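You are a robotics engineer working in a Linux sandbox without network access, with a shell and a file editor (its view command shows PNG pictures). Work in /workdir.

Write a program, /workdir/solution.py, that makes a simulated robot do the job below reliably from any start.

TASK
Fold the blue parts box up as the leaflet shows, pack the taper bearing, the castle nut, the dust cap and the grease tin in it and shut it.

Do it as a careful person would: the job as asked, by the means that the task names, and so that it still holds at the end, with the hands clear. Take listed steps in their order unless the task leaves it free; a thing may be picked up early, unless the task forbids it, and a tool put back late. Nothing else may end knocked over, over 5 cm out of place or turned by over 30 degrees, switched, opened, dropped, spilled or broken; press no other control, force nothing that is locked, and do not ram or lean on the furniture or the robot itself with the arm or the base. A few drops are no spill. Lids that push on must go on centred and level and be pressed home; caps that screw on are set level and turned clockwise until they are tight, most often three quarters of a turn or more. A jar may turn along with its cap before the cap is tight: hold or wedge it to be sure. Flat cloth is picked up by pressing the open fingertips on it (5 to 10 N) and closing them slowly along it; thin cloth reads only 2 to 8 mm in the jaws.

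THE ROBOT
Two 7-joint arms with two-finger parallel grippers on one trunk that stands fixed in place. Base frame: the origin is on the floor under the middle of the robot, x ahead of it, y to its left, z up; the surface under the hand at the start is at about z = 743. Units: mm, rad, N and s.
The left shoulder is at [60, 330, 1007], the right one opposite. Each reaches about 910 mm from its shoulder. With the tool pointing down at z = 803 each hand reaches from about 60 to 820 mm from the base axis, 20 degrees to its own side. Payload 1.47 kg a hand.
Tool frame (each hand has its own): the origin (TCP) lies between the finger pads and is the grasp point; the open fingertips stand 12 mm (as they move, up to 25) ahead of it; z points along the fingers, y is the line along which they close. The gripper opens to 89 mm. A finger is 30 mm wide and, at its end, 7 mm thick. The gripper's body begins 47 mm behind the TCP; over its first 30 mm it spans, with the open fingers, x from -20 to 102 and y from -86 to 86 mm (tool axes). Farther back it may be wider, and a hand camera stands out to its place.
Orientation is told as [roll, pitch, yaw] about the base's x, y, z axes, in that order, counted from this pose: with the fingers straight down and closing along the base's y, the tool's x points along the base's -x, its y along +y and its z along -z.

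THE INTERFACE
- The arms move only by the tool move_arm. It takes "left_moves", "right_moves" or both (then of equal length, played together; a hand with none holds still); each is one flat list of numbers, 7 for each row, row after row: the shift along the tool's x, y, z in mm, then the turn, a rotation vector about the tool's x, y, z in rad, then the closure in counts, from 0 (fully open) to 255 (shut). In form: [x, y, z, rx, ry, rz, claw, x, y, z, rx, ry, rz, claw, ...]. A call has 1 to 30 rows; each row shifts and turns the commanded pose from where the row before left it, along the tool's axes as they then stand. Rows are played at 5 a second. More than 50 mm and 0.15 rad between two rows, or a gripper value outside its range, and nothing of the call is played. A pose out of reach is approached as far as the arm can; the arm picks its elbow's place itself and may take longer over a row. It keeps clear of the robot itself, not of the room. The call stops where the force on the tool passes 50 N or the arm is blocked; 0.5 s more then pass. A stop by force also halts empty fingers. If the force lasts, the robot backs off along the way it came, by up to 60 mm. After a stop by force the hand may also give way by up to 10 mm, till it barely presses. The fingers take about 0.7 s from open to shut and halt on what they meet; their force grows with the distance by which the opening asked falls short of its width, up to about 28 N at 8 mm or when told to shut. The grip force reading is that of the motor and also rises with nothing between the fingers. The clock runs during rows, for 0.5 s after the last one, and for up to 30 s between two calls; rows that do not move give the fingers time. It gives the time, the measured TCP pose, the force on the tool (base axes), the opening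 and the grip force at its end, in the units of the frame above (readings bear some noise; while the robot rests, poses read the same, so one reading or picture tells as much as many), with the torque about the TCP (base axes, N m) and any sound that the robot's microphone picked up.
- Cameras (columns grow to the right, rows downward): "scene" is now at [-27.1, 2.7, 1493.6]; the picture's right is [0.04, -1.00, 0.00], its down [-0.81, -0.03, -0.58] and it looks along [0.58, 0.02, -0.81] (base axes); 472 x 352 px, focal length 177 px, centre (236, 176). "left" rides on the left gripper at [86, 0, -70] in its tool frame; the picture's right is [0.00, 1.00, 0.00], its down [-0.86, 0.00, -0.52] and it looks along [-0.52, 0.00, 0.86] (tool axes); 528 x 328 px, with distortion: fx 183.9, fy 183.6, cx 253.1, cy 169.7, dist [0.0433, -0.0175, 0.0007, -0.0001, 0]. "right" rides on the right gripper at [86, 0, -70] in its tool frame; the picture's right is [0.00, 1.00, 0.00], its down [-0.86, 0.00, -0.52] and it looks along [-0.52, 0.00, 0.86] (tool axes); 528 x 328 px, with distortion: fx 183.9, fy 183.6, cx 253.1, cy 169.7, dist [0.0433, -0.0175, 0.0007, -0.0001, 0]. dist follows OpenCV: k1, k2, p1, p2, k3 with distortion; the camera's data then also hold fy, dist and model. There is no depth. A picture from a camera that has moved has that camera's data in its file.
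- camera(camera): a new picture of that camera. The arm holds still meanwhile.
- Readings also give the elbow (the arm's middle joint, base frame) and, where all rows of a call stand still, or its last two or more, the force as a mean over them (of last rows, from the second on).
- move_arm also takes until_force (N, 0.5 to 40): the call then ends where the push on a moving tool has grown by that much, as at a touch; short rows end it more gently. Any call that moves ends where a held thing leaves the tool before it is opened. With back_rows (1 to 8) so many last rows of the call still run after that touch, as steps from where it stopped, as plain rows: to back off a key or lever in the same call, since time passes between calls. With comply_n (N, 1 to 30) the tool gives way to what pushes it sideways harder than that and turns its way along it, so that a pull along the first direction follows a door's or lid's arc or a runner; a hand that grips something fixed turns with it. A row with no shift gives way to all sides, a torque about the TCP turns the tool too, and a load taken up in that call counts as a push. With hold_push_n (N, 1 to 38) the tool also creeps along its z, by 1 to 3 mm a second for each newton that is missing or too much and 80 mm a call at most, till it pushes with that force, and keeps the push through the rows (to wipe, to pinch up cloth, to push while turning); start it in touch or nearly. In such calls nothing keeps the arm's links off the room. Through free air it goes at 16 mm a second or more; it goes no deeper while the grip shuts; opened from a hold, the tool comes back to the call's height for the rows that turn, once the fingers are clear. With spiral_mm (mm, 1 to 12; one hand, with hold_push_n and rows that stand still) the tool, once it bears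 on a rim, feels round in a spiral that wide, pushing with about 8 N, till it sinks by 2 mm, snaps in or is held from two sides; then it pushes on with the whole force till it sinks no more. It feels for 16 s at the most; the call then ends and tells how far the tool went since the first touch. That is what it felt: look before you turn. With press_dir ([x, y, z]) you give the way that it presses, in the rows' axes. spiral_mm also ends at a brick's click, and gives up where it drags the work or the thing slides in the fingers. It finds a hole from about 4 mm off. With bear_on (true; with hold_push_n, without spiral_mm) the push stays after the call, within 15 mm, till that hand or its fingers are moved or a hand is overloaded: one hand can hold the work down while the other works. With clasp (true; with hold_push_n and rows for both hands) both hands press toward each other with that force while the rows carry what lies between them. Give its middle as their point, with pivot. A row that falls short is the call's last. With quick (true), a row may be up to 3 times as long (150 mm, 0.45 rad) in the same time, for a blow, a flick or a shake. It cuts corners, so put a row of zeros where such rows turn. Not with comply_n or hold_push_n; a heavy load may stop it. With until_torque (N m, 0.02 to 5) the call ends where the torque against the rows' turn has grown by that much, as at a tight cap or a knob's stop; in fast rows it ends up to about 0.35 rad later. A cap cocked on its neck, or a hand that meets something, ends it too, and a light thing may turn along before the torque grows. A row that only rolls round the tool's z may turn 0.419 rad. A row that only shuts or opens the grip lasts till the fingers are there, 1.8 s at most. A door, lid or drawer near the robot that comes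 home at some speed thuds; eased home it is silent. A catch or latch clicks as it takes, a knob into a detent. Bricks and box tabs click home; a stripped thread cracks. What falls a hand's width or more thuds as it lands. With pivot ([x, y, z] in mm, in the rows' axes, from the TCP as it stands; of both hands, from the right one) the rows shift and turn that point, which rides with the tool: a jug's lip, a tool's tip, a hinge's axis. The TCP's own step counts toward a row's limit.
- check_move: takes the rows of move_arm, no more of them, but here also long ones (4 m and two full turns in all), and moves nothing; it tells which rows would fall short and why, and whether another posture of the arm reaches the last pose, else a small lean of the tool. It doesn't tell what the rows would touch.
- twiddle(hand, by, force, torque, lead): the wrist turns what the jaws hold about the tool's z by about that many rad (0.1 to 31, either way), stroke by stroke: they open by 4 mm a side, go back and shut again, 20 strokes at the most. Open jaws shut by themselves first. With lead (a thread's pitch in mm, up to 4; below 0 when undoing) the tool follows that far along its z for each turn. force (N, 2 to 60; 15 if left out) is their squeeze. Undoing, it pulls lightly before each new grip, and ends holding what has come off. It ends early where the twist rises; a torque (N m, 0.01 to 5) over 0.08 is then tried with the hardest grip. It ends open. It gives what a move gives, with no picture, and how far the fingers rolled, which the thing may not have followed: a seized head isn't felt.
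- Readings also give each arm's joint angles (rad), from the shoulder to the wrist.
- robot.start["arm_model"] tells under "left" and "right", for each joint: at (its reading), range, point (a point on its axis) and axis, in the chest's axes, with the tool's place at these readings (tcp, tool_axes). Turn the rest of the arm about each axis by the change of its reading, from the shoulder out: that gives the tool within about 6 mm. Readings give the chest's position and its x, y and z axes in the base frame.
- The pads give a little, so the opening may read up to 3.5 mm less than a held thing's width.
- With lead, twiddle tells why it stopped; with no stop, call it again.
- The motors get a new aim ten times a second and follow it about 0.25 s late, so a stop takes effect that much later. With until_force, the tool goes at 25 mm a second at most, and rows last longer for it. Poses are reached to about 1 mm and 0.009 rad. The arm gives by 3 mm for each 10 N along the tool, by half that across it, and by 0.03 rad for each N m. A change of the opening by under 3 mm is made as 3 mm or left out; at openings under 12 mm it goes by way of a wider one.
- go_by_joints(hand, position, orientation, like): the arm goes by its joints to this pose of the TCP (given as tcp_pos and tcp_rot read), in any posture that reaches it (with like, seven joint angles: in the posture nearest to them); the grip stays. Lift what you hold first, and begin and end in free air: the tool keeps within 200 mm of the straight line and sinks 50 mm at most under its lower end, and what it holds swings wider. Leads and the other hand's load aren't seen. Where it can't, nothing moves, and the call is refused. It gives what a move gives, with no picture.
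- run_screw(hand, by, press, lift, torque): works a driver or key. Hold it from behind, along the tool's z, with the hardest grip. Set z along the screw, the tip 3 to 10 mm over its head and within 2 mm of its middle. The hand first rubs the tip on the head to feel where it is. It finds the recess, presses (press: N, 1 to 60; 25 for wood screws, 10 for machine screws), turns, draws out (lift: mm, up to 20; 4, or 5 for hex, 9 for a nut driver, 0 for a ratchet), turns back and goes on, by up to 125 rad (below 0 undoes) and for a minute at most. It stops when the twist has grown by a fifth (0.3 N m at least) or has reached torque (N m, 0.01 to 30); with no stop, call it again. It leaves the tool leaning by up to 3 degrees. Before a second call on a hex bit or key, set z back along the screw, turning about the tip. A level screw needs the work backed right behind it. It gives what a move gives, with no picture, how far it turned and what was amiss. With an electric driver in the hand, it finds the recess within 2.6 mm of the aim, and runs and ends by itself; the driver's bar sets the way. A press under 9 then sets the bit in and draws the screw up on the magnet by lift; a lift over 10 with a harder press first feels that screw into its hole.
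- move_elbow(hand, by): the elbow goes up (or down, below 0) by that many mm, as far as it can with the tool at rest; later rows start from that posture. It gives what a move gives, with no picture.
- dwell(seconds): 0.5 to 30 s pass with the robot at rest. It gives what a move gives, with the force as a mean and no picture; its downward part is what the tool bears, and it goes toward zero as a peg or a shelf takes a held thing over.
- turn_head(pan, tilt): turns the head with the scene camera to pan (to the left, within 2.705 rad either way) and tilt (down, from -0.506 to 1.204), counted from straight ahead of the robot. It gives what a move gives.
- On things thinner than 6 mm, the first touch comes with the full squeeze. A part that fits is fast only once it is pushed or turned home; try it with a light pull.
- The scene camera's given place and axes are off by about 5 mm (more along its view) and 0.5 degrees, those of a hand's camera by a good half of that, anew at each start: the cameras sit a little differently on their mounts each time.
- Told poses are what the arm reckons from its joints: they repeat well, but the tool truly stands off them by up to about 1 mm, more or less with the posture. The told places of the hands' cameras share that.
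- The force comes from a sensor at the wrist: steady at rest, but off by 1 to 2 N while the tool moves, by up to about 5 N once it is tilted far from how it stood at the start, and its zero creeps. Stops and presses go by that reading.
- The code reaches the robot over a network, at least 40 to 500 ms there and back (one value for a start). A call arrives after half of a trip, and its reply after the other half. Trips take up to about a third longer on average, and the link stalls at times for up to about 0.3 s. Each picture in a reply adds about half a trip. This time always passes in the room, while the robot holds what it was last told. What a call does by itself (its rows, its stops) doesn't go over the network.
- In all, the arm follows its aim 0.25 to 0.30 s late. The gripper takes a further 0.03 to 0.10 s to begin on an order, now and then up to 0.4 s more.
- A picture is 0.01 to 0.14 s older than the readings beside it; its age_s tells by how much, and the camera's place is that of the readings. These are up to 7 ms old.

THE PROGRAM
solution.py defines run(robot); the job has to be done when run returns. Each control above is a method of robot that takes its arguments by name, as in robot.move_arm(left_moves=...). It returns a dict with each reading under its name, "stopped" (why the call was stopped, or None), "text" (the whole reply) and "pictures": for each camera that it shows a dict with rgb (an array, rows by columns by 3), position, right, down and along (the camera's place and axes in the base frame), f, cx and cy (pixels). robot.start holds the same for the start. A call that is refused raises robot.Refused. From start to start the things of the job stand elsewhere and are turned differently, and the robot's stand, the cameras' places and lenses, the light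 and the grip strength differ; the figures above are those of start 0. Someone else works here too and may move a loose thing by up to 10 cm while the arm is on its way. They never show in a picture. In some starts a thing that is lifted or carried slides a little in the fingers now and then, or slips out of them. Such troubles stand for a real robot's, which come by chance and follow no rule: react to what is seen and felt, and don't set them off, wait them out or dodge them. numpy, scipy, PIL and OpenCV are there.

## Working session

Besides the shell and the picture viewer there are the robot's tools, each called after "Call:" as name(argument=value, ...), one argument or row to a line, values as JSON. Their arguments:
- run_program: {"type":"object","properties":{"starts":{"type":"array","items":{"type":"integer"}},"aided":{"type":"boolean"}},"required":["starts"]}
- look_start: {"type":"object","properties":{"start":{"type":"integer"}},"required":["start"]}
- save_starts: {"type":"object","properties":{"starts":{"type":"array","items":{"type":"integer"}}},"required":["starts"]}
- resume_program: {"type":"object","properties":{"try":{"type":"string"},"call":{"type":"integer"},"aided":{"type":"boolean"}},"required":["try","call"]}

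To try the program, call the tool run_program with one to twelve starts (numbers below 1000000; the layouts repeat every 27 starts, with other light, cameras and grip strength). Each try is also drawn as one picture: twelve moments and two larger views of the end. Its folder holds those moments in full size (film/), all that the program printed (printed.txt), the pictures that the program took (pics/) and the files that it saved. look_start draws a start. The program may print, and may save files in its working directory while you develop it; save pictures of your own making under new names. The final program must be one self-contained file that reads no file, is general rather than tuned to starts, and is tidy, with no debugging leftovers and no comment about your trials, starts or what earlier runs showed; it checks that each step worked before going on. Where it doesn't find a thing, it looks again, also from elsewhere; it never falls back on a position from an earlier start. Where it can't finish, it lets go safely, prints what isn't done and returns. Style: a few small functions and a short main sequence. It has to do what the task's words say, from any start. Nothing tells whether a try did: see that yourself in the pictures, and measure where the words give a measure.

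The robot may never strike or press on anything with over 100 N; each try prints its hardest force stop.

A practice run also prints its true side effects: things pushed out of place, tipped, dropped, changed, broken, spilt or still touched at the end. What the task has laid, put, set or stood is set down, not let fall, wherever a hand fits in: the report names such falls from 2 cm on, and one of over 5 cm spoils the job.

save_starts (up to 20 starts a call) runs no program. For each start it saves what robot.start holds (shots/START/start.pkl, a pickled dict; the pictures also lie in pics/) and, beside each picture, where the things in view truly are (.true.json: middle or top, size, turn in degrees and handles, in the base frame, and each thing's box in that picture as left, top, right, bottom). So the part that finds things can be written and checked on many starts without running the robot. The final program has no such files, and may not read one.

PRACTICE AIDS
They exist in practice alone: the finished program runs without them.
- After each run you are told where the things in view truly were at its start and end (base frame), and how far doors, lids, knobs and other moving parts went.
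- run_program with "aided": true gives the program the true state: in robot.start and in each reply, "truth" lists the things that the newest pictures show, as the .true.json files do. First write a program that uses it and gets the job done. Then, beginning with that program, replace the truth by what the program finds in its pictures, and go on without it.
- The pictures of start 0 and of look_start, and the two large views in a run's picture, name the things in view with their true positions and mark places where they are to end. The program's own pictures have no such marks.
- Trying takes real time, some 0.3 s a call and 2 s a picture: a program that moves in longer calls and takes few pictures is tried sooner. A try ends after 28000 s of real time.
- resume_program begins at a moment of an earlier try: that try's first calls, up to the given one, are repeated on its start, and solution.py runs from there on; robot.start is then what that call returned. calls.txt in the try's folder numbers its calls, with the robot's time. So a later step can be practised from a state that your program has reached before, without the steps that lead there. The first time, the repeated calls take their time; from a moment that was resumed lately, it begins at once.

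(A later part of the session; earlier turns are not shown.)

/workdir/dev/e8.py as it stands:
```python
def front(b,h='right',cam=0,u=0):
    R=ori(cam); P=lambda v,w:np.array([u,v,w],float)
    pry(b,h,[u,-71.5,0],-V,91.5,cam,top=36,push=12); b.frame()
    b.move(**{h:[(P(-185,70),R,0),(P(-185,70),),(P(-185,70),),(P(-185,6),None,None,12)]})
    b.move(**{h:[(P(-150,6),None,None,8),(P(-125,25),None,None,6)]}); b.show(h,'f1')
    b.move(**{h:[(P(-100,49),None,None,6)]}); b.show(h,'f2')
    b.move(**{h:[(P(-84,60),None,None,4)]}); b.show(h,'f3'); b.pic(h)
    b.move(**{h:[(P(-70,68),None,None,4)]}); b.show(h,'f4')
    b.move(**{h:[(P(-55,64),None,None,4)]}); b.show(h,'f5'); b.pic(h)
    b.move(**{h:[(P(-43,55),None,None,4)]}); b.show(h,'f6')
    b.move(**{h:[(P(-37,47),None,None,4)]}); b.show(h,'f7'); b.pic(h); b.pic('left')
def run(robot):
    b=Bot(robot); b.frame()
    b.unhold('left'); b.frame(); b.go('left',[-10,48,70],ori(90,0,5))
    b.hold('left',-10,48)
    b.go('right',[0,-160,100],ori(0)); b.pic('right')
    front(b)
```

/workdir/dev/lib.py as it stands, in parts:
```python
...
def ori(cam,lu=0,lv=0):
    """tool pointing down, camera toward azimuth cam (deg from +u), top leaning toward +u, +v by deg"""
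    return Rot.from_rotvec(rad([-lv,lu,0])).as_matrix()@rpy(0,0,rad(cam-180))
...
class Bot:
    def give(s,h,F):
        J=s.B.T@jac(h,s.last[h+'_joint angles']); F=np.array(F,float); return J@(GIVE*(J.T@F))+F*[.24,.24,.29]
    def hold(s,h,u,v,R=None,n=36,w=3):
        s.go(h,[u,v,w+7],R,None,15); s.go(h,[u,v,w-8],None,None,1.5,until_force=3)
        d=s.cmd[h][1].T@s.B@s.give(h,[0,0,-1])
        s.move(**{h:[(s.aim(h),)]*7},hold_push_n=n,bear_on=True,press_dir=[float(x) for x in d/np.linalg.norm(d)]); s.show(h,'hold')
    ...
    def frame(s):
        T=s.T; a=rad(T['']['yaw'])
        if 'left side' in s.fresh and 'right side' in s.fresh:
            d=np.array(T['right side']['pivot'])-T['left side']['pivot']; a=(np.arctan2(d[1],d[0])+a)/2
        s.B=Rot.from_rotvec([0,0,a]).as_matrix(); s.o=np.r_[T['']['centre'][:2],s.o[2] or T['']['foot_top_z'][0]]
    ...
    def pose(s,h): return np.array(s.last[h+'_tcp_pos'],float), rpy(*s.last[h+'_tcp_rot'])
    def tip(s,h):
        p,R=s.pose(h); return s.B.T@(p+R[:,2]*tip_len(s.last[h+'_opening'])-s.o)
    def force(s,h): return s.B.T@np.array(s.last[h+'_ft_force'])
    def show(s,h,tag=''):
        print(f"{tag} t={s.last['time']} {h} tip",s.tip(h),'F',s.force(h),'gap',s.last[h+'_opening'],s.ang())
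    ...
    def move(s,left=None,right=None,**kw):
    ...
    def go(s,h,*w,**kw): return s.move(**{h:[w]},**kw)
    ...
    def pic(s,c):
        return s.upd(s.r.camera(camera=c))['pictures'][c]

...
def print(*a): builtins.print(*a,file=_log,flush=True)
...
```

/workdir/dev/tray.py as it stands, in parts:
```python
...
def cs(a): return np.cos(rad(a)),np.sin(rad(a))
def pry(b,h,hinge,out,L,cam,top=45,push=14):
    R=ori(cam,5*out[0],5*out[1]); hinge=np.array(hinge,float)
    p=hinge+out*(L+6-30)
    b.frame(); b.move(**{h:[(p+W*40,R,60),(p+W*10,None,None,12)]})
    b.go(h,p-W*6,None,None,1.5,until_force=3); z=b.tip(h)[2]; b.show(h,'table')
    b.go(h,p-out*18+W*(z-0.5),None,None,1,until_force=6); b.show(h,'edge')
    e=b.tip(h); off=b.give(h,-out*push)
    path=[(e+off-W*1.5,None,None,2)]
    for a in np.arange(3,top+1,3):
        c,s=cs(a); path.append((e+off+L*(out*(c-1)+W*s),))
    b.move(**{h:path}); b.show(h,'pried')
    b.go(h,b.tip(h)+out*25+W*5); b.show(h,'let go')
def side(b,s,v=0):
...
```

```bash
cd /workdir && dev/L; dev/M 4 1.5
```

```text
runs/015_start6
hold t=140.7 left tip [-10.   48.4   2.5] F [-2.5 -4.7 38.4] gap 0.0 LFE=84.5 LS=68.0 RFE=85.1 RS=70.0 box [0. 0. 1.] -93 0
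table t=147.4 right tip [  -0.4 -139.6    3.6] F [ 0.5 -0.5  0. ] gap 60.0 LFE=84.5 LS=68.0 RFE=85.1 RS=70.0 box [0. 0. 1.] -93 0
edge t=150.5 right tip [  -0.1 -131.6    3.2] F [ 0.6 -2.7  0. ] gap 60.3 LFE=84.5 LS=68.0 RFE=85.1 RS=70.0 box [0. 0. 1.] -93 0
pried t=154.5 right tip [   1.8 -104.6   60.2] F [ 0.4 -0.6  0. ] gap 60.0 FW=2.6 IW=-0.7 LFE=84.4 LS=68.0 RFE=85.1 RS=70.0 WT=-1.1 box [0.9 1.1 1. ] -93 0
let go t=155.4 right tip [   1.6 -130.    65. ] F [ 0.7 -0.4  0.2] gap 60.0 FW=2.6 IW=-0.7 LFE=84.4 LS=68.0 RFE=85.1 RS=70.0 WT=-1.1 box [0.9 1.1 1. ] -93 0
f1 t=160.8 right tip [   0.4 -124.8   25.2] F [ 0.6 -0.6  0.1] gap 0.0 FW=2.5 IW=-0.7 LFE=84.4 LS=68.0 RFE=85.1 RS=70.0 WT=-1.1 box [0. 0. 1.] -93 0
   >> right hand out of reach, approached as far as the arm can: row 6 (row 6: the arm would meet the other arm; short by 6.0 mm and 0.0 rad)
   off aim right [-0.5 -3.  -3.6]
f2 t=162.6 right tip [  -0.5 -103.    45.4] F [ 0.4 -0.6  0. ] gap 0.0 FW=2.5 IW=-0.7 LFE=84.4 LS=68.0 RFE=85.1 RS=70.0 WT=-1.1 box [0. 0. 1.] -93 0
   >> right hand out of reach, approached as far as the arm can: row 1 (row 1: the arm would meet the other arm; short by 3.0 mm and 0.0 rad)
   off aim right [ -0.5 -19.3 -14.8]
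f3 t=163.4 right tip [  -0.5 -103.3   45.2] F [ 0.7 -0.7  0. ] gap 0.0 FW=2.5 IW=-0.7 LFE=84.4 LS=68.0 RFE=85.1 RS=70.0 WT=-1.1 box [0. 0. 1.] -93 0
   >> right hand out of reach, approached as far as the arm can: row 1 (row 1: the arm would meet the other arm; short by 4.0 mm and 0.0 rad)
   off aim right [ -0.5 -33.3 -22.7]
f4 t=164.2 right tip [  -0.5 -103.3   45.3] F [ 0.5 -0.5  0.1] gap 0.0 FW=2.5 IW=-0.7 LFE=84.4 LS=68.0 RFE=85.1 RS=70.0 WT=-1.1 box [0. 0. 1.] -93 0
   >> right hand out of reach, approached as far as the arm can: row 1 (row 1: the arm would meet the other arm; short by 4.0 mm and 0.0 rad)
   off aim right [ -0.5 -48.3 -18.7]
f5 t=165.0 right tip [  -0.5 -103.3   45.3] F [ 0.6 -0.7  0. ] gap 0.0 FW=2.5 IW=-0.7 LFE=84.4 LS=68.0 RFE=85.1 RS=70.0 WT=-1.1 box [0. 0. 1.] -93 0
   >> right hand out of reach, approached as far as the arm can: row 1 (row 1: the arm would meet the other arm; short by 4.0 mm and 0.0 rad)
   off aim right [ -0.5 -60.3  -9.7]
f6 t=165.9 right tip [  -0.5 -103.3   45.3] F [ 0.5 -0.5  0.1] gap 0.0 FW=2.5 IW=-0.7 LFE=84.4 LS=68.0 RFE=85.1 RS=70.0 WT=-1.1 box [0. 0. 1.] -93 0
   >> right hand out of reach, approached as far as the arm can: row 1 (row 1: the arm would meet the other arm; short by 3.0 mm and 0.0 rad)
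   off aim right [ -0.5 -66.3  -1.7]
f7 t=166.7 right tip [  -0.5 -103.3   45.3] F [ 0.5 -0.6  0. ] gap 0.0 FW=2.5 IW=-0.7 LFE=84.4 LS=68.0 RFE=85.1 RS=70.0 WT=-1.1 box [0. 0. 1.] -93 0
```

View /workdir/dev/m.png

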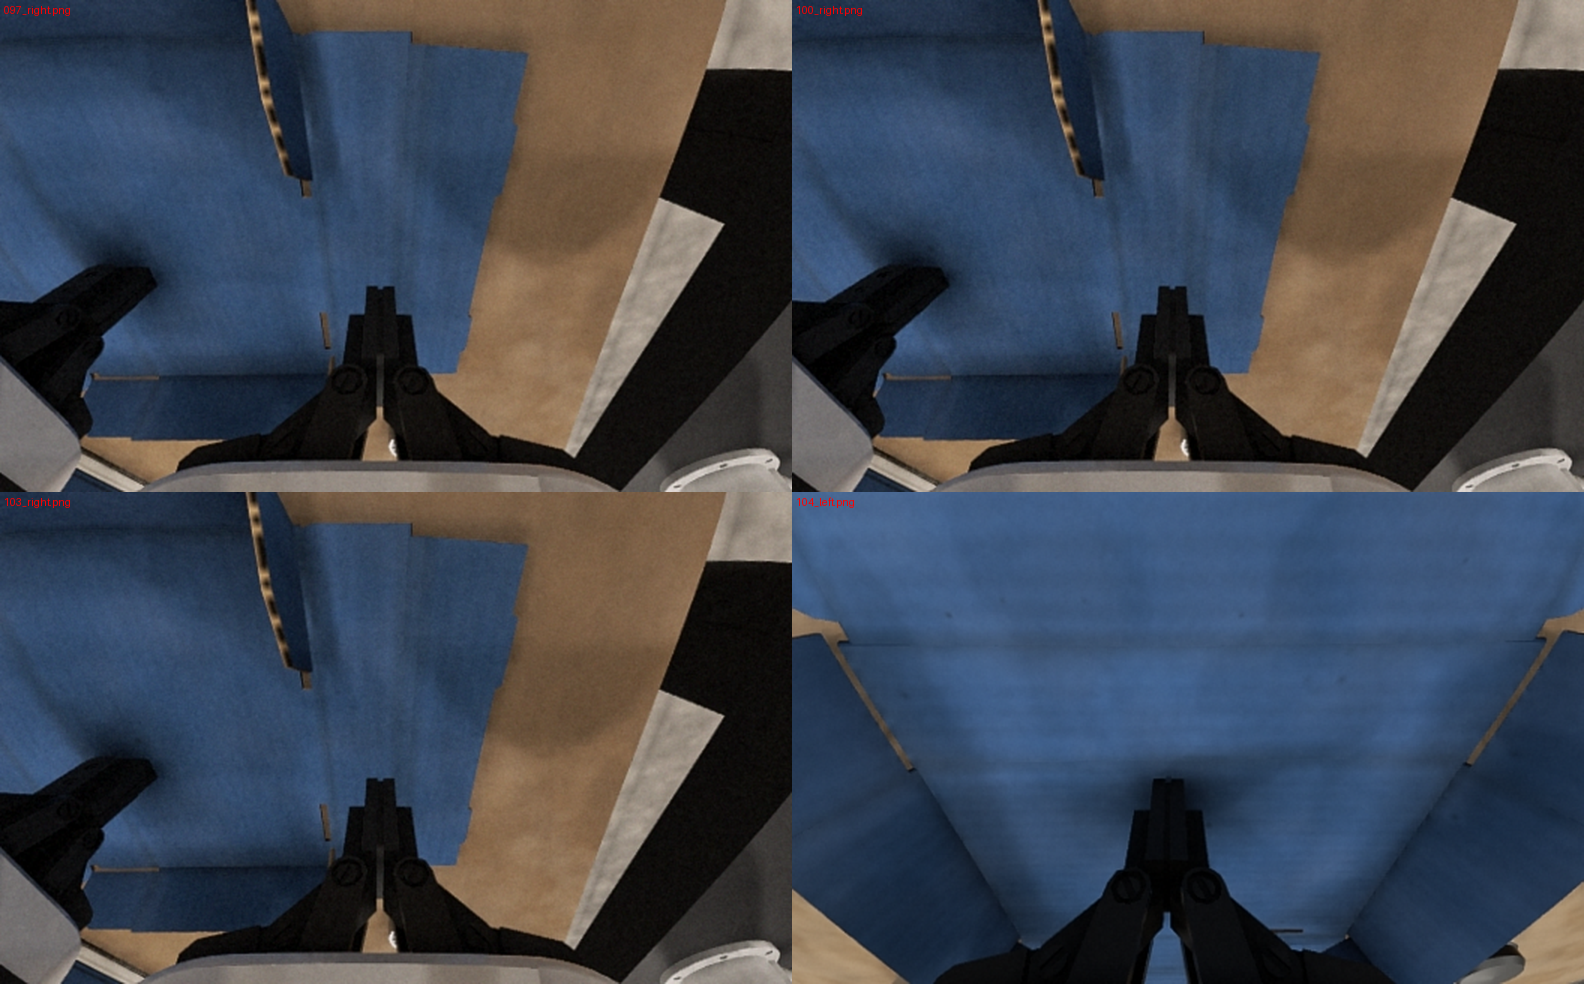

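```bash
cd /workdir && python3 - <<'EOF'
s=open('dev/tray.py').read()
a=s.index('    e=b.tip(h); off'); c=s.index("    b.go(h,b.tip(h)+out*25")
s=s[:a]+'''    e=b.tip(h); path=[(e-W,)]*4
    for a in np.arange(2,top+1,2.5):
        c,s=cs(a); path.append((e+L*(out*(c-1)+W*s),))
    d=R.T@b.give(h,-out)
    b.move(**{h:path},hold_push_n=push,press_dir=[float(x) for x in d/np.linalg.norm(d)]); b.show(h,'pried')
    b.cmd[h]=(b.pose(h)[0]-b.B@b.give(h,b.force(h)),b.cmd[h][1])
'''+s[c:]
s=s.replace("b.show(h,'let go')","b.show(h,'let go'); b.cmd[h]=b.pose(h)")
open('dev/tray.py','w').write(s)
s=open('dev/e8.py').read()
s=s.replace("b.go('left',[-10,48,70],ori(90,0,5))","b.go('left',[-55,25,70],ori(90,-15,0))").replace("b.hold('left',-10,48)","b.hold('left',-55,25)").replace("u=0)","u=25)")
s=s.replace("R=ori(cam); P","R=ori(cam,8,0); P")
open('dev/e8.py','w').write(s)
EOF
cat dev/lib.py dev/tray.py dev/e8.py > solution.py
```

```text
(no output)
```

Call:
resume_program(
  try="runs/014_start6",
  call=55,
  aided=true,
)

```text
start 6: the program ran to its end; ended at 171 s after 25 calls; force stops 0; side effects: kit box is still touched; picture: runs/016_start6/film.png
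truly, at the start (base frame, mm): blue parts box middle [552.0, 0.0, 750.0], turned -93.0 degrees; taper bearing middle [421.0, 198.0, 757.0], turned -180.0 degrees; blue parts box inside top [554.0, 0.0, 752.0], turned -93.0 degrees; castle nut middle [563.0, 228.0, 758.0], turned -102.0 degrees; dust cap middle [440.0, -204.0, 758.0], turned 78.0 degrees; grease tin middle [543.0, -240.0, 758.0], turned 5.0 degrees; blue parts box left front ear middle [463.0, 133.0, 750.0], turned to -0.0 degrees (shut 90.0, open 0.0); blue parts box left side middle [558.0, 128.0, 750.0], turned to 0.0 degrees (shut 90.0, open 0.0); blue parts box wall top middle [434.0, 6.0, 750.0], turned to -0.0 degrees (shut 90.0, open 0.0); blue parts box inner wall middle [409.0, 8.0, 750.0], turned to 0.0 degrees (shut 90.0, open 0.0); blue parts box front wall middle [459.0, 5.0, 750.0], turned to -0.0 degrees (shut 90.0, open 0.0); blue parts box left back ear middle [651.0, 124.0, 750.0], turned to 0.0 degrees (shut 90.0, open 0.0); blue parts box right front ear middle [450.0, -123.0, 750.0], turned to -0.0 degrees (shut 90.0, open 0.0); blue parts box right side middle [545.0, -128.0, 750.0], turned to 0.0 degrees (shut 90.0, open 0.0); blue parts box back wall middle [645.0, -4.0, 750.0], turned to -0.0 degrees (shut 90.0, open 0.0); blue parts box left lid wing middle [742.0, 109.0, 750.0], turned to 0.0 degrees (shut 90.0, open 0.0)
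truly, at the end (base frame, mm): blue parts box middle [549.0, 1.0, 750.0], turned -93.0 degrees; taper bearing middle [421.0, 198.0, 757.0], turned -180.0 degrees; blue parts box inside top [550.0, 1.0, 752.0], turned -93.0 degrees; castle nut middle [563.0, 228.0, 758.0], turned -102.0 degrees; dust cap middle [440.0, -204.0, 758.0], turned 78.0 degrees; grease tin middle [543.0, -240.0, 758.0], turned 5.0 degrees; blue parts box left side middle [554.0, 116.0, 770.0], turned to 68.0 degrees (shut 90.0, open 0.0); blue parts box right front ear middle [474.0, -84.0, 780.0], turned to 85.1 degrees (shut 90.0, open 0.0); blue parts box left back ear middle [646.0, 111.0, 770.0], turned to 0.0 degrees (shut 90.0, open 0.0); blue parts box front wall middle [455.0, 5.0, 750.0], turned to 0.3 degrees (shut 90.0, open 0.0); blue parts box back wall middle [642.0, -3.0, 750.0], turned to 0.0 degrees (shut 90.0, open 0.0); blue parts box left front ear middle [482.0, 94.0, 780.0], turned to 84.4 degrees (shut 90.0, open 0.0); blue parts box right side middle [544.0, -113.0, 771.0], turned to 70.0 degrees (shut 90.0, open 0.0); blue parts box wall top middle [431.0, 6.0, 750.0], turned to -0.3 degrees (shut 90.0, open 0.0); blue parts box inner wall middle [406.0, 7.0, 750.0], turned to -0.2 degrees (shut 90.0, open 0.0); blue parts box right back ear middle [636.0, -117.0, 770.0], turned to 0.0 degrees (shut 90.0, open 0.0)
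truly, parts that move: blue parts box left front ear turns from 90 (shut) to 0 (open) degrees: -0 at the start, -0 to 84.5 on the way, 84.4 at the end; blue parts box left side turns from 90 (shut) to 0 (open) degrees: 0 at the start, 0 to 68 on the way, 68 at the end; blue parts box wall top turns from 90 (shut) to 0 (open) degrees: -0 at the start, -0.4 to -0 on the way, -0.3 at the end; blue parts box inner wall turns from 90 (shut) to 0 (open) degrees: 0 at the start, -0.5 to 0 on the way, -0.2 at the end; blue parts box front wall turns from 90 (shut) to 0 (open) degrees: -0 at the start, -0 to 0.5 on the way, 0.3 at the end; blue parts box left back ear turns from 90 (shut) to 0 (open) degrees: 0 at the start, 0 to 0 on the way, 0 at the end; blue parts box right front ear turns from 90 (shut) to 0 (open) degrees: -0 at the start, -0 to 85.1 on the way, 85.1 at the end; blue parts box right side turns from 90 (shut) to 0 (open) degrees: 0 at the start, 0 to 70 on the way, 70 at the end
```

```bash
cd /workdir && dev/L; dev/M 4 1.2
```

```text
runs/016_start6
hold t=141.1 left tip [-54.9  25.1   2.8] F [-0.2  2.7 37.3] gap 0.0 LFE=84.5 LS=68.0 RFE=85.1 RS=70.0 box [0. 0. 1.] -93 0
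table t=147.9 right tip [  25.4 -139.1    3.7] F [ 0.5 -0.6  0.1] gap 60.0 LFE=84.5 LS=68.0 RFE=85.1 RS=70.0 box [0. 0. 1.] -93 0
edge t=151.3 right tip [  25.2 -131.6    3.5] F [ 0.4 -1.6  0. ] gap 60.3 LFE=84.5 LS=68.0 RFE=85.1 RS=70.0 box [0. 0. 1.] -93 0
pried t=155.5 right tip [ 26.9 -99.3  60. ] F [ 0.8 -0.5  0. ] gap 60.0 FW=0.5 IW=-0.5 LFE=84.4 LS=68.0 RFE=85.1 RS=70.0 WT=-0.4 box [-0.1  1.   1. ] -93 0
let go t=156.4 right tip [  27.3 -124.7   64.5] F [ 0.7 -0.4  0.1] gap 60.0 FW=0.5 IW=-0.5 LFE=84.4 LS=68.0 RFE=85.1 RS=70.0 WT=-0.4 box [-0.1  1.   1. ] -93 0
f1 t=161.9 right tip [  25.5 -124.4   24.3] F [ 0.6 -0.5  0.3] gap 0.0 LFE=84.4 LS=68.0 RFE=85.1 RS=70.0 box [0. 0. 1.] -93 0
f2 t=163.7 right tip [ 24.9 -99.7  49. ] F [ 0.5 -0.5  0.1] gap 0.0 LFE=84.4 LS=68.0 RFE=85.1 RS=70.0 box [0. 0. 1.] -93 0
f3 t=165.5 right tip [ 25.5 -83.6  59.9] F [ 0.8 -0.4  0.2] gap 0.0 LFE=84.4 LS=68.0 RFE=85.1 RS=70.0 box [0. 0. 1.] -93 0
f4 t=167.1 right tip [ 25.7 -69.7  68. ] F [ 0.6 -0.7  0. ] gap 0.0 LFE=84.4 LS=68.0 RFE=85.1 RS=70.0 box [0. 0. 1.] -93 0
f5 t=168.5 right tip [ 25.3 -55.2  63.7] F [ 0.5 -0.7  0.2] gap 0.0 LFE=84.4 LS=68.0 RFE=85.1 RS=70.0 box [0. 0. 1.] -93 0
f6 t=170.0 right tip [ 25.2 -42.7  55.2] F [ 0.5 -0.5  0.4] gap 0.0 LFE=84.4 LS=68.0 RFE=85.1 RS=70.0 box [0. 0. 1.] -93 0
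f7 t=171.2 right tip [ 24.9 -37.3  46.9] F [ 0.5 -0.5  0.4] gap 0.0 LFE=84.4 LS=68.0 RFE=85.1 RS=70.0 box [0. 0. 1.] -93 0
```

View /workdir/dev/m.png

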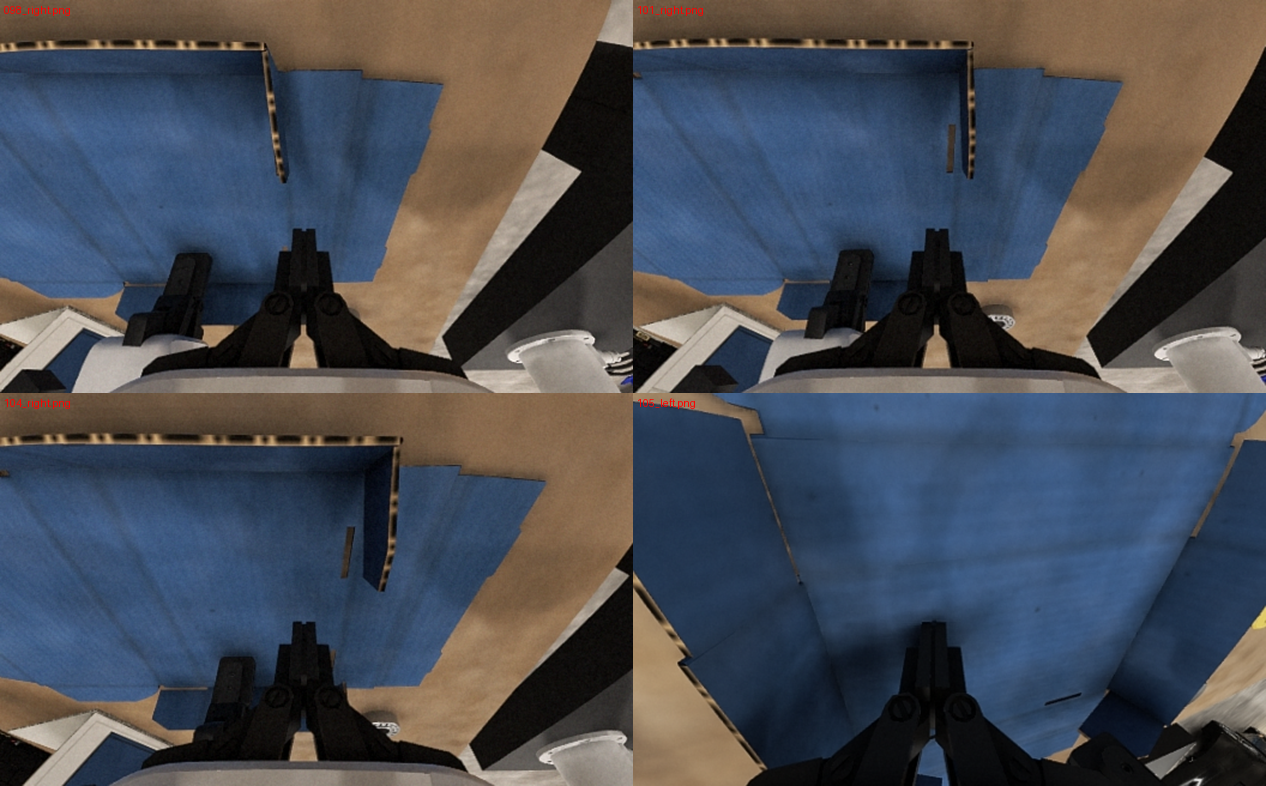

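```bash
cd /workdir && grep -n "" runs/016_start6/calls.txt | sed -n 56,72p; cat > dev/e9.py <<'EOF'
def run(robot):
    b=Bot(robot); b.frame(); h='right'; out=-V
    e=b.tip(h); b.show(h,'start'); print(b.give(h,V*10),b.give(h,-W*10))
    for k in range(1,7):
        b.go(h,e+V*k-W*1.5); b.show(h,f'push {k}')
    b.pic(h); b.pic('left')
    for k in range(0,14):
        b.go(h,e+V*6+W*k); b.show(h,f'lift {k}')
    b.pic(h)
EOF
cat dev/lib.py dev/tray.py dev/e9.py > solution.py
```

```text
56:56 133.3 s move_arm
57:57 134.3 s move_arm
58:58 135.4 s move_arm
59:59 137.0 s move_arm
60:60 139.1 s move_arm
61:61 141.1 s move_arm
62:62 144.1 s move_arm
63:63 144.1 s camera
64:64 145.9 s move_arm
65:65 147.9 s move_arm
66:66 151.3 s move_arm
67:67 155.5 s move_arm
68:68 156.4 s move_arm
69:69 159.2 s move_arm
70:70 161.9 s move_arm
71:71 163.7 s move_arm
72:72 165.5 s move_arm
```

Call:
resume_program(
  try="runs/016_start6",
  call=66,
  aided=true,
)

```text
start 6: the program ran to its end; ended at 167 s after 23 calls; force stops 0; side effects: kit box is still touched; kit box inner is still touched; picture: runs/017_start6/film.png
truly, at the start (base frame, mm): blue parts box middle [552.0, 0.0, 750.0], turned -93.0 degrees; taper bearing middle [421.0, 198.0, 757.0], turned -180.0 degrees; blue parts box inside top [554.0, 0.0, 752.0], turned -93.0 degrees; castle nut middle [563.0, 228.0, 758.0], turned -102.0 degrees; dust cap middle [440.0, -204.0, 758.0], turned 78.0 degrees; grease tin middle [543.0, -240.0, 758.0], turned 5.0 degrees; blue parts box left front ear middle [463.0, 133.0, 750.0], turned to -0.0 degrees (shut 90.0, open 0.0); blue parts box left side middle [558.0, 128.0, 750.0], turned to 0.0 degrees (shut 90.0, open 0.0); blue parts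 box wall top middle [434.0, 6.0, 750.0], turned to -0.0 degrees (shut 90.0, open 0.0); blue parts box inner wall middle [409.0, 8.0, 750.0], turned to 0.0 degrees (shut 90.0, open 0.0); blue parts box front wall middle [459.0, 5.0, 750.0], turned to -0.0 degrees (shut 90.0, open 0.0); blue parts box left back ear middle [651.0, 124.0, 750.0], turned to 0.0 degrees (shut 90.0, open 0.0); blue parts box right front ear middle [450.0, -123.0, 750.0], turned to -0.0 degrees (shut 90.0, open 0.0); blue parts box right side middle [545.0, -128.0, 750.0], turned to 0.0 degrees (shut 90.0, open 0.0); blue parts box back wall middle [645.0, -4.0, 750.0], turned to -0.0 degrees (shut 90.0, open 0.0); blue parts box left lid wing middle [742.0, 109.0, 750.0], turned to 0.0 degrees (shut 90.0, open 0.0)
truly, at the end (base frame, mm): blue parts box middle [549.0, 1.0, 750.0], turned -93.0 degrees; taper bearing middle [421.0, 198.0, 757.0], turned -180.0 degrees; blue parts box inside top [551.0, 1.0, 752.0], turned -93.0 degrees; castle nut middle [563.0, 228.0, 758.0], turned -102.0 degrees; dust cap middle [440.0, -204.0, 758.0], turned 78.0 degrees; grease tin middle [543.0, -240.0, 758.0], turned 5.0 degrees; blue parts box inner wall middle [407.0, 7.0, 758.0], turned to 2.8 degrees (shut 90.0, open 0.0); blue parts box wall top middle [431.0, 6.0, 754.0], turned to 3.2 degrees (shut 90.0, open 0.0); blue parts box front wall middle [456.0, 5.0, 752.0], turned to 4.2 degrees (shut 90.0, open 0.0); blue parts box left side middle [554.0, 116.0, 770.0], turned to 68.0 degrees (shut 90.0, open 0.0); blue parts box left back ear middle [646.0, 112.0, 770.0], turned to 0.0 degrees (shut 90.0, open 0.0); blue parts box right front ear middle [475.0, -84.0, 780.0], turned to 85.1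 degrees (shut 90.0, open 0.0); blue parts box back wall middle [642.0, -3.0, 750.0], turned to 0.0 degrees (shut 90.0, open 0.0); blue parts box left front ear middle [482.0, 94.0, 780.0], turned to 84.5 degrees (shut 90.0, open 0.0); blue parts box right side middle [544.0, -113.0, 771.0], turned to 70.0 degrees (shut 90.0, open 0.0); blue parts box lid middle [730.0, -7.0, 750.0], turned to -0.0 degrees (shut 90.0, open 0.0)
truly, parts that move: blue parts box left front ear turns from 90 (shut) to 0 (open) degrees: -0 at the start, -0 to 84.5 on the way, 84.5 at the end; blue parts box left side turns from 90 (shut) to 0 (open) degrees: 0 at the start, 0 to 68 on the way, 68 at the end; blue parts box wall top turns from 90 (shut) to 0 (open) degrees: -0 at the start, -0 to 3.2 on the way, 3.2 at the end; blue parts box inner wall turns from 90 (shut) to 0 (open) degrees: 0 at the start, 0 to 2.8 on the way, 2.8 at the end; blue parts box front wall turns from 90 (shut) to 0 (open) degrees: -0 at the start, -0 to 4.2 on the way, 4.2 at the end; blue parts box left back ear turns from 90 (shut) to 0 (open) degrees: 0 at the start, 0 to 0 on the way, 0 at the end; blue parts box right front ear turns from 90 (shut) to 0 (open) degrees: -0 at the start, -0 to 85.1 on the way, 85.1 at the end; blue parts box right side turns from 90 (shut) to 0 (open) degrees: 0 at the start, 0 to 70 on the way, 70 at the end
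```

```bash
cd /workdir && dev/L; dev/M 3 1.5
```

```text
runs/017_start6
start t=151.3 right tip [  24.9 -131.5    3.3] F [ 0.4 -1.6  0. ] gap 60.3 LFE=84.5 LS=68.0 RFE=85.1 RS=70.0 box [0. 0. 1.] -93 0
[0.9 7.4 2.4] [ 2.3 -2.4 -6.3]
push 1 t=152.1 right tip [  24.8 -131.1    3.5] F [ 3.1 -4.5  4.9] gap 61.2 LFE=84.5 LS=68.0 RFE=85.1 RS=70.0 box [0. 0. 1.] -93 0
push 2 t=152.9 right tip [  24.6 -130.7    3.5] F [ 1.7 -6.   5. ] gap 61.2 LFE=84.5 LS=68.0 RFE=85.1 RS=70.0 box [0. 0. 1.] -93 0
push 3 t=153.7 right tip [  24.5 -130.5    3.5] F [ 3.6 -7.9  6. ] gap 62.1 LFE=84.5 LS=68.0 RFE=85.1 RS=70.0 box [0. 0. 1.] -93 0
push 4 t=154.5 right tip [  24.5 -130.5    3.5] F [ 3.8 -8.   6.2] gap 62.1 LFE=84.5 LS=68.0 RFE=85.1 RS=70.0 box [0. 0. 1.] -93 0
push 5 t=155.2 right tip [  24.5 -130.3    3.4] F [ 3.5 -9.4  5.2] gap 62.1 LFE=84.5 LS=68.0 RFE=85.1 RS=70.0 box [0. 0. 1.] -93 0
push 6 t=156.0 right tip [  24.6 -130.1    3.4] F [  3.5 -10.9   5.7] gap 62.4 LFE=84.5 LS=68.0 RFE=85.1 RS=70.0 box [0. 0. 1.] -93 0
lift 0 t=157.0 right tip [  24.6 -130.1    3.4] F [  3.2 -11.2   4.3] gap 62.4 LFE=84.5 LS=68.0 RFE=85.1 RS=70.0 box [0. 0. 1.] -93 0
lift 1 t=157.8 right tip [  24.6 -130.1    3.4] F [  2.5 -10.4   2.4] gap 62.1 LFE=84.5 LS=68.0 RFE=85.1 RS=70.0 box [0. 0. 1.] -93 0
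lift 2 t=158.6 right tip [  24.7 -130.2    3.6] F [ 2.  -9.9  0.3] gap 62.1 LFE=84.5 LS=68.0 RFE=85.1 RS=70.0 box [0. 0. 1.] -93 0
lift 3 t=159.4 right tip [  24.9 -130.     4.5] F [ 1.6 -9.4  0. ] gap 61.5 FW=0.7 LFE=84.5 LS=68.0 RFE=85.1 RS=70.0 box [-0.  1.  1.] -93 0
lift 4 t=160.2 right tip [  24.8 -130.     5.4] F [ 1.5 -9.3  0. ] gap 61.5 FW=1.0 LFE=84.5 LS=68.0 RFE=85.1 RS=70.0 WT=0.4 box [-0.  1.  1.] -93 0
lift 5 t=161.0 right tip [  24.8 -129.9    6.2] F [ 1.4 -9.   0. ] gap 61.5 FW=1.4 IW=0.6 LFE=84.5 LS=68.0 RFE=85.1 RS=70.0 WT=0.8 box [-0.  1.  1.] -93 0
lift 6 t=161.8 right tip [  24.9 -129.9    7.4] F [ 1.2 -9.1  0. ] gap 61.5 FW=1.7 IW=0.9 LFE=84.5 LS=68.0 RFE=85.1 RS=70.0 WT=1.1 box [-0.  1.  1.] -93 0
lift 7 t=162.5 right tip [  25.  -129.7    8.6] F [ 1.2 -9.1  0.2] gap 61.5 FW=2.1 IW=1.2 LFE=84.5 LS=68.0 RFE=85.1 RS=70.0 WT=1.5 box [-0.  1.  1.] -93 0
lift 8 t=163.3 right tip [  25.  -129.6    9.4] F [ 1.5 -8.1  0.1] gap 61.5 FW=2.5 IW=1.3 LFE=84.5 LS=68.0 RFE=85.1 RS=70.0 WT=1.6 box [-0.  1.  1.] -93 0
lift 9 t=164.1 right tip [  25.  -129.5   10.6] F [ 1.3 -7.6  0.3] gap 61.5 FW=2.9 IW=1.7 LFE=84.5 LS=68.0 RFE=85.1 RS=70.0 WT=2.0 box [-0.  1.  1.] -93 0
lift 10 t=164.9 right tip [  24.8 -129.5   11.5] F [ 1.4 -7.7  0.4] gap 61.5 FW=3.3 IW=1.9 LFE=84.5 LS=68.0 RFE=85.1 RS=70.0 WT=2.2 box [-0.  1.  1.] -93 0
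lift 11 t=165.7 right tip [  25.1 -129.3   12.7] F [ 1.6 -7.6  0.4] gap 61.5 FW=3.6 IW=2.2 LFE=84.5 LS=68.0 RFE=85.1 RS=70.0 WT=2.6 box [-0.  1.  1.] -93 0
lift 12 t=166.5 right tip [  25.1 -129.1   13.7] F [ 1.5 -7.7  0.4] gap 61.5 FW=4.0 IW=2.5 LFE=84.5 LS=68.0 RFE=85.1 RS=70.0 WT=2.9 box [-0.  1.  1.] -93 0
lift 13 t=167.3 right tip [  25.  -128.7   14.6] F [ 1.7 -7.9  0.3] gap 61.5 FW=4.2 IW=2.8 LFE=84.5 LS=68.0 RFE=85.1 RS=70.0 WT=3.2 box [-0.  1.  1.] -93 0
```

```bash
cd /workdir && python3 - <<'EOF'
s=open('dev/tray.py').read()
a=s.index('    e=b.tip(h); path'); c=s.index("    b.go(h,b.tip(h)+out*25")
s=s[:a]+'''    e=b.tip(h); e[2]=z; e+=b.give(h,-out*push)*[1,1,0]; L=min(L,60)
    b.move(**{h:[(np.r_[b.tip(h)[:2],z-1.5],),(e-W*1.5,None,None,2)]}); b.show(h,'pushed')
    path=[]
    for a in np.arange(0,top+1,3):
        c,s=cs(a); path.append((e+L*(out*(c-1)+W*s),))
    b.move(**{h:path}); b.show(h,'pried')
'''+s[c:]
s=s.replace("; b.cmd[h]=b.pose(h)","")
open('dev/tray.py','w').write(s)
s=open('dev/e8.py').read()
s=s.replace("top=36","top=54")
s=s[:s.index("def run")]+'''def run(robot):
    b=Bot(robot); b.frame()
    front(b)
'''
open('dev/e8.py','w').write(s)
EOF
cat dev/lib.py dev/tray.py dev/e8.py > solution.py
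```

```text
(no output)
```

Call:
resume_program(
  try="runs/016_start6",
  call=62,
  aided=true,
)

```text
start 6: the program ran to its end; ended at 173 s after 18 calls; force stops 0; side effects: kit box is still touched; kit box inner is still touched; picture: runs/018_start6/film.png
truly, at the start (base frame, mm): blue parts box middle [552.0, 0.0, 750.0], turned -93.0 degrees; taper bearing middle [421.0, 198.0, 757.0], turned -180.0 degrees; blue parts box inside top [554.0, 0.0, 752.0], turned -93.0 degrees; castle nut middle [563.0, 228.0, 758.0], turned -102.0 degrees; dust cap middle [440.0, -204.0, 758.0], turned 78.0 degrees; grease tin middle [543.0, -240.0, 758.0], turned 5.0 degrees; blue parts box left front ear middle [463.0, 133.0, 750.0], turned to -0.0 degrees (shut 90.0, open 0.0); blue parts box left side middle [558.0, 128.0, 750.0], turned to 0.0 degrees (shut 90.0, open 0.0); blue parts box wall top middle [434.0, 6.0, 750.0], turned to -0.0 degrees (shut 90.0, open 0.0); blue parts box inner wall middle [409.0, 8.0, 750.0], turned to 0.0 degrees (shut 90.0, open 0.0); blue parts box front wall middle [459.0, 5.0, 750.0], turned to -0.0 degrees (shut 90.0, open 0.0); blue parts box left back ear middle [651.0, 124.0, 750.0], turned to 0.0 degrees (shut 90.0, open 0.0); blue parts box right front ear middle [450.0, -123.0, 750.0], turned to -0.0 degrees (shut 90.0, open 0.0); blue parts box right side middle [545.0, -128.0, 750.0], turned to 0.0 degrees (shut 90.0, open 0.0); blue parts box back wall middle [645.0, -4.0, 750.0], turned to -0.0 degrees (shut 90.0, open 0.0); blue parts box left lid wing middle [742.0, 109.0, 750.0], turned to 0.0 degrees (shut 90.0, open 0.0)
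truly, at the end (base frame, mm): blue parts box middle [566.0, 7.0, 750.0], turned -88.0 degrees; taper bearing middle [421.0, 198.0, 757.0], turned -180.0 degrees; blue parts box inside top [567.0, 7.0, 752.0], turned -88.0 degrees; castle nut middle [563.0, 228.0, 758.0], turned -102.0 degrees; dust cap middle [440.0, -204.0, 758.0], turned 78.0 degrees; grease tin middle [543.0, -240.0, 758.0], turned 5.0 degrees; blue parts box inner wall middle [508.0, 5.0, 800.0], turned to 32.7 degrees (shut 90.0, open 0.0); blue parts box wall top middle [485.0, 4.0, 794.0], turned to 62.3 degrees (shut 90.0, open 0.0); blue parts box left side middle [562.0, 120.0, 771.0], turned to 71.9 degrees (shut 90.0, open 0.0); blue parts box front wall middle [488.0, 4.0, 771.0], turned to 73.6 degrees (shut 90.0, open 0.0); blue parts box right front ear middle [511.0, -84.0, 778.0], turned to 111.8 degrees (shut 90.0, open 0.0); blue parts box left front ear middle [505.0, 95.0, 778.0], turned to 114.4 degrees (shut 90.0, open 0.0); blue parts box left back ear middle [654.0, 123.0, 771.0], turned to 0.0 degrees (shut 90.0, open 0.0); blue parts box back wall middle [659.0, 10.0, 750.0], turned to 0.0 degrees (shut 90.0, open 0.0); blue parts box right side middle [570.0, -106.0, 771.0], turned to 73.2 degrees (shut 90.0, open 0.0); blue parts box lid middle [747.0, 14.0, 750.0], turned to -0.1 degrees (shut 90.0, open 0.0)
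truly, parts that move: blue parts box left front ear turns from 90 (shut) to 0 (open) degrees: -0 at the start, -0 to 114.4 on the way, 114.4 at the end; blue parts box left side turns from 90 (shut) to 0 (open) degrees: 0 at the start, 0 to 71.9 on the way, 71.9 at the end; blue parts box wall top turns from 90 (shut) to 0 (open) degrees: -0 at the start, -0 to 62.4 on the way, 62.3 at the end; blue parts box inner wall turns from 90 (shut) to 0 (open) degrees: 0 at the start, -1.3 to 37.3 on the way, 32.7 at the end; blue parts box front wall turns from 90 (shut) to 0 (open) degrees: -0 at the start, -0.1 to 73.6 on the way, 73.6 at the end; blue parts box left back ear turns from 90 (shut) to 0 (open) degrees: 0 at the start, 0 to 0 on the way, 0 at the end; blue parts box right front ear turns from 90 (shut) to 0 (open) degrees: -0 at the start, -0 to 111.8 on the way, 111.8 at the end; blue parts box right side turns from 90 (shut) to 0 (open) degrees: 0 at the start, 0 to 73.2 on the way, 73.2 at the end
```

```bash
cd /workdir && dev/L; dev/M 4 1.2
```

```text
runs/018_start6
table t=147.5 right tip [  25.2 -139.6    3.9] F [ 0.4 -0.4  0.3] gap 60.0 LFE=84.5 LS=68.0 RFE=85.1 RS=70.0 box [0. 0. 1.] -93 0
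edge t=150.6 right tip [  25.1 -131.6    3.5] F [ 0.4 -1.6  0.3] gap 60.3 LFE=84.5 LS=68.0 RFE=85.1 RS=70.0 box [0. 0. 1.] -93 0
pushed t=152.9 right tip [  25.1 -129.6    3.3] F [  2.3 -13.9   6.7] gap 63.3 LFE=84.5 LS=68.0 RFE=85.1 RS=70.0 box [0. 0. 1.] -93 0
pried t=157.3 right tip [ 26.1 -96.7  52.2] F [ 0.5 -0.6  0.3] gap 60.3 IW=-1.3 LFE=84.5 LS=68.0 RFE=85.1 RS=70.0 WT=12.1 box [-0.  1.  1.] -92 0
let go t=158.3 right tip [  26.  -121.5   56.8] F [ 0.5 -0.3 -0.1] gap 60.3 IW=-1.3 LFE=84.5 LS=68.0 RFE=85.1 RS=70.0 WT=12.1 box [-0.  1.  1.] -92 0
f1 t=163.6 right tip [  28.5 -139.5   24.9] F [ 12.1 -29.   17. ] gap 0.0 IW=9.3 LFE=84.4 LS=68.0 RFE=85.0 RS=70.0 WT=27.6 box [-6.7 16.8  1. ] -88 0
f2 t=165.4 right tip [  24.4 -101.8   48.7] F [-0.3 -4.6  1.5] gap 0.0 FW=10.0 IW=37.3 LFE=84.4 LS=68.0 RFE=85.0 RS=70.0 WT=49.8 box [-6.7 16.8  1. ] -88 0
f3 t=167.0 right tip [ 24.1 -85.1  59.3] F [-1.2 -4.6  0.8] gap 0.0 FW=26.8 IW=35.2 LFE=84.4 LS=68.0 RFE=85.0 RS=70.0 WT=52.0 box [-6.7 16.8  1. ] -88 0
f4 t=168.7 right tip [ 24.7 -70.6  67.6] F [-0.5 -3.4  0.8] gap 0.0 FW=41.7 IW=31.6 LFE=84.4 LS=68.0 RFE=85.0 RS=70.0 WT=50.7 box [-6.7 16.8  1. ] -88 0
f5 t=170.2 right tip [ 23.9 -54.8  64.8] F [-0.7 -3.5  2.1] gap 0.0 FW=51.5 IW=32.7 LFE=84.4 LS=68.0 RFE=85.0 RS=70.0 WT=58.2 box [-6.7 16.8  1. ] -88 0
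f6 t=171.7 right tip [ 22.9 -40.8  60.4] F [-1.4 -2.8  6.9] gap 0.0 FW=63.2 IW=32.7 LFE=98.2 LS=68.5 RFE=96.0 RS=70.3 WT=62.4 box [-6.7 16.8  1. ] -88 0
f7 t=172.9 right tip [ 22.3 -31.   57. ] F [-1.8 -0.3 12. ] gap 0.0 FW=73.4 IW=32.7 LFE=114.1 LS=71.8 RFE=111.5 RS=73.2 WT=62.3 box [-6.7 16.8  1. ] -88 0
```

View /workdir/dev/m.png

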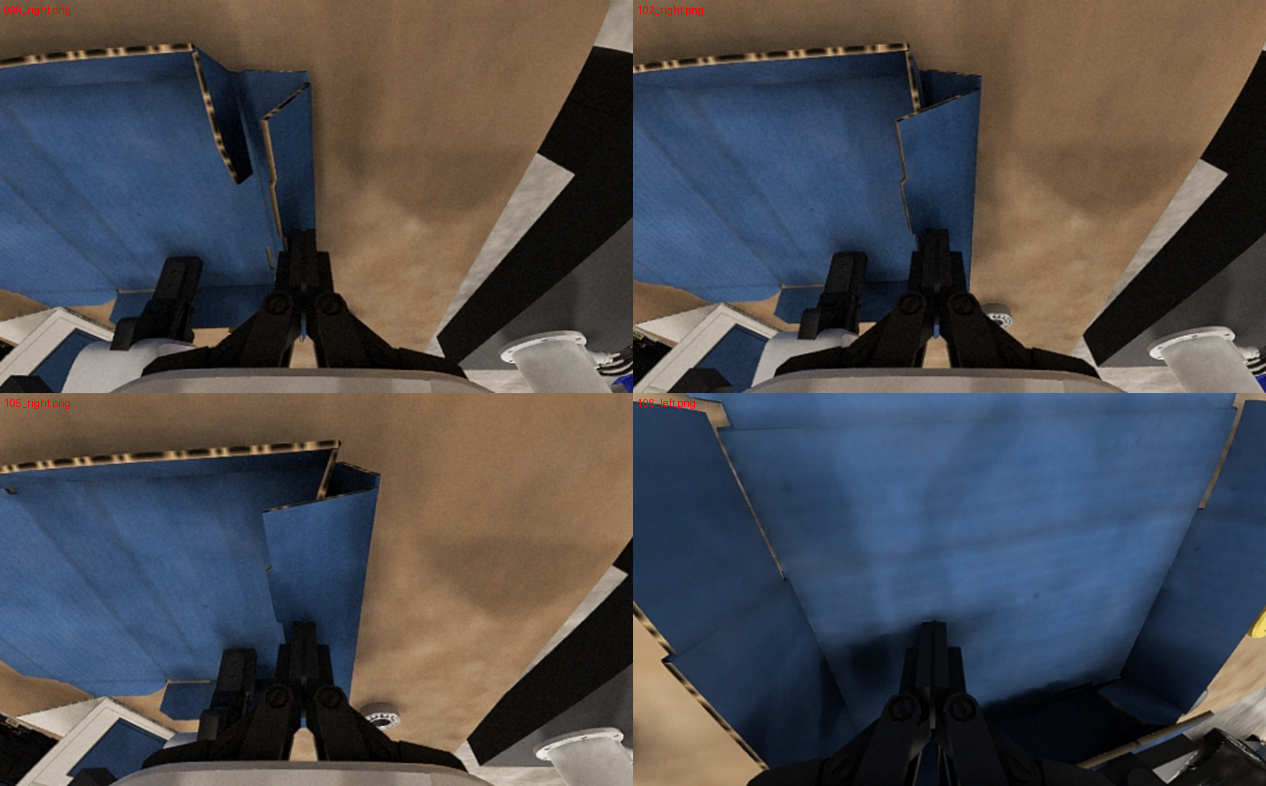

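```bash
cd /workdir && for d in runs/00[6-9]* runs/01[01]*; do echo == $d; cat $d/printed.txt $d/log.txt 2>/dev/null | grep -E "S=1[2-9]|side=1[2-9]|: 1[2-9][0-9]" | cut -c1-170 | head -14; done; cat dev/e4.py | head -40
```

```text
== runs/006_start6
== runs/007_start6
== runs/008_start6
20 t=40.6 right tip [114.8   1.4  12.8] F [14.2 -0.5 -0.9] gap 62.4 RS=12.9 box [-1. -0.  1.] -93 0
25 t=42.0 right tip [113.6   1.4  15.9] F [14.7 -1.1 -0.1] gap 62.4 RS=17.1 box [-1. -0.  1.] -93 0
  ANG released RS=16.7 box [-2.  -0.1  1. ] -93 0
  ANG 5s RS=16.7 box [-2.  -0.1  1. ] -93 0
== runs/009_start6
135 t=92.0 right tip [101.   -0.2  27.3] F [ 3.5 -1.1  2. ] gap 0.0 RS=130.4 box [0. 0. 1.] -93 0
== runs/010_start6
135 t=132.7 right tip [101.2  -0.5  25.9] F [ 4.1 -0.8  1.3] gap 0.0 RS=132.4 box [0. 0. 1.] -93 0
held 20 t=153.3 right tip [101.   -0.4  25.8] F [ 3.7 -0.4  1. ] gap 0.0 RS=132.9 box [0. 0. 1.] -93 0
155 t=172.0 right tip [97.1 -0.7 21.7] F [11.3 -7.8 13.7] gap 0.0 RBE=-15.7 RFE=-15.7 RS=142.8 box [0. 0. 1.] -93 0
170 t=181.0 right tip [94.5 -0.2 18.6] F [ 13.4 -11.4  21.6] gap 0.0 RBE=-35.2 RFE=-35.2 RS=149.5 box [-0.1  1.   1. ] -93 0
186 t=190.9 right tip [91.4 -0.6 12.9] F [ 12.6 -12.4  26.3] gap 0.0 RBE=-78.9 RFE=-78.9 RS=161.3 box [-0.1  1.   1. ] -93 0
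== runs/011_start6
137 t=132.7 right tip [100.5  -0.3  25.3] F [ 4.5 -1.   1.6] gap 0.0 RS=134.2 box [0. 0. 1.] -93 0
held 2 t=135.3 right tip [100.5  -0.3  25.3] F [ 4.4 -0.9  1.3] gap 0.0 RS=134.2 box [0. 0. 1.] -93 0
137 t=142.9 right tip [100.   -0.7  25.2] F [ 4.4 -1.2  2.4] gap 0.0 RBE=-0.5 RFE=-0.5 RS=134.5 box [0. 0. 1.] -93 0
held 5 t=148.4 right tip [99.9 -0.7 25.1] F [ 4.3 -1.   2.4] gap 0.0 RBE=-0.8 RFE=-0.8 RS=134.6 box [0. 0. 1.] -93 0
137 t=156.0 right tip [100.1  -0.3  25. ] F [ 4.6 -1.7  2.5] gap 0.0 RBE=-0.9 RFE=-0.9 RS=134.8 box [0. 0. 1.] -93 0
held 15 t=171.6 right tip [100.   -0.2  25. ] F [ 4.3 -1.   2.3] gap 0.0 RBE=-1.3 RFE=-1.3 RS=134.9 box [0. 0. 1.] -93 0
137 t=179.1 right tip [100.   -0.3  25.1] F [ 3.6 -1.3  2.7] gap 0.0 RBE=-1.4 RFE=-1.4 RS=135.0 box [0. 0. 1.] -93 0
held 60 t=240.2 right tip [99.9  0.  25.1] F [ 3.4 -0.9  2.5] gap 0.0 RBE=-1.4 RFE=-1.4 RS=134.9 box [-0.1  1.   1. ] -93 0
def run(robot):
    b=Bot(robot); b.frame()
    t=b.tip('left')
    R=b.cmd['left'][1]
    b.move(left=[(t,)]*5,hold_push_n=34,bear_on=True,press_dir=[float(x) for x in R.T@b.B@np.array([-0.23,-0.42,-1])]); b.show('left')
    for name,R,g,off,r in (('pad',ori(90,5),60,-30,31),):
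        print(name)
        b.go('right',[156+off,0,25],R,g); b.go('right',[156+off,0,8])
        b.go('right',[156+off,0,-8],None,None,1,until_force=3); b.show('right'); z=b.tip('right')[2]; b.show('left')
        for u in (154,152,150,148,146):
            b.go('right',[u+off,0,z-1],None,None,0.7); b.show('right')
        u0=b.tip('right')[0]
        def P(a,r): return [u0-43.2+r*np.cos(rad(a)),0,z+(r+43.2)/2*np.sin(rad(a))]
        b.go('right',P(0,r),None,None,2); b.show('right')
        for a in (4,8,11,14,17,20,25,30,35,40,45,50):
            b.move(right=[(P(a,r),None,None,1)]); b.show('right',a)
            F=b.force('right'); th=rad(b.T['right side']['now']); print('     M',round(0.0432*(F[0]*np.sin(th)-F[2]*np.cos(th)),3),b.force('left'))
            if np.linalg.norm(F)<1: break
        b.go('right',P(50,70)); b.angles('released')
        b.upd(robot.dwell(seconds=5)); b.angles('5s')
```

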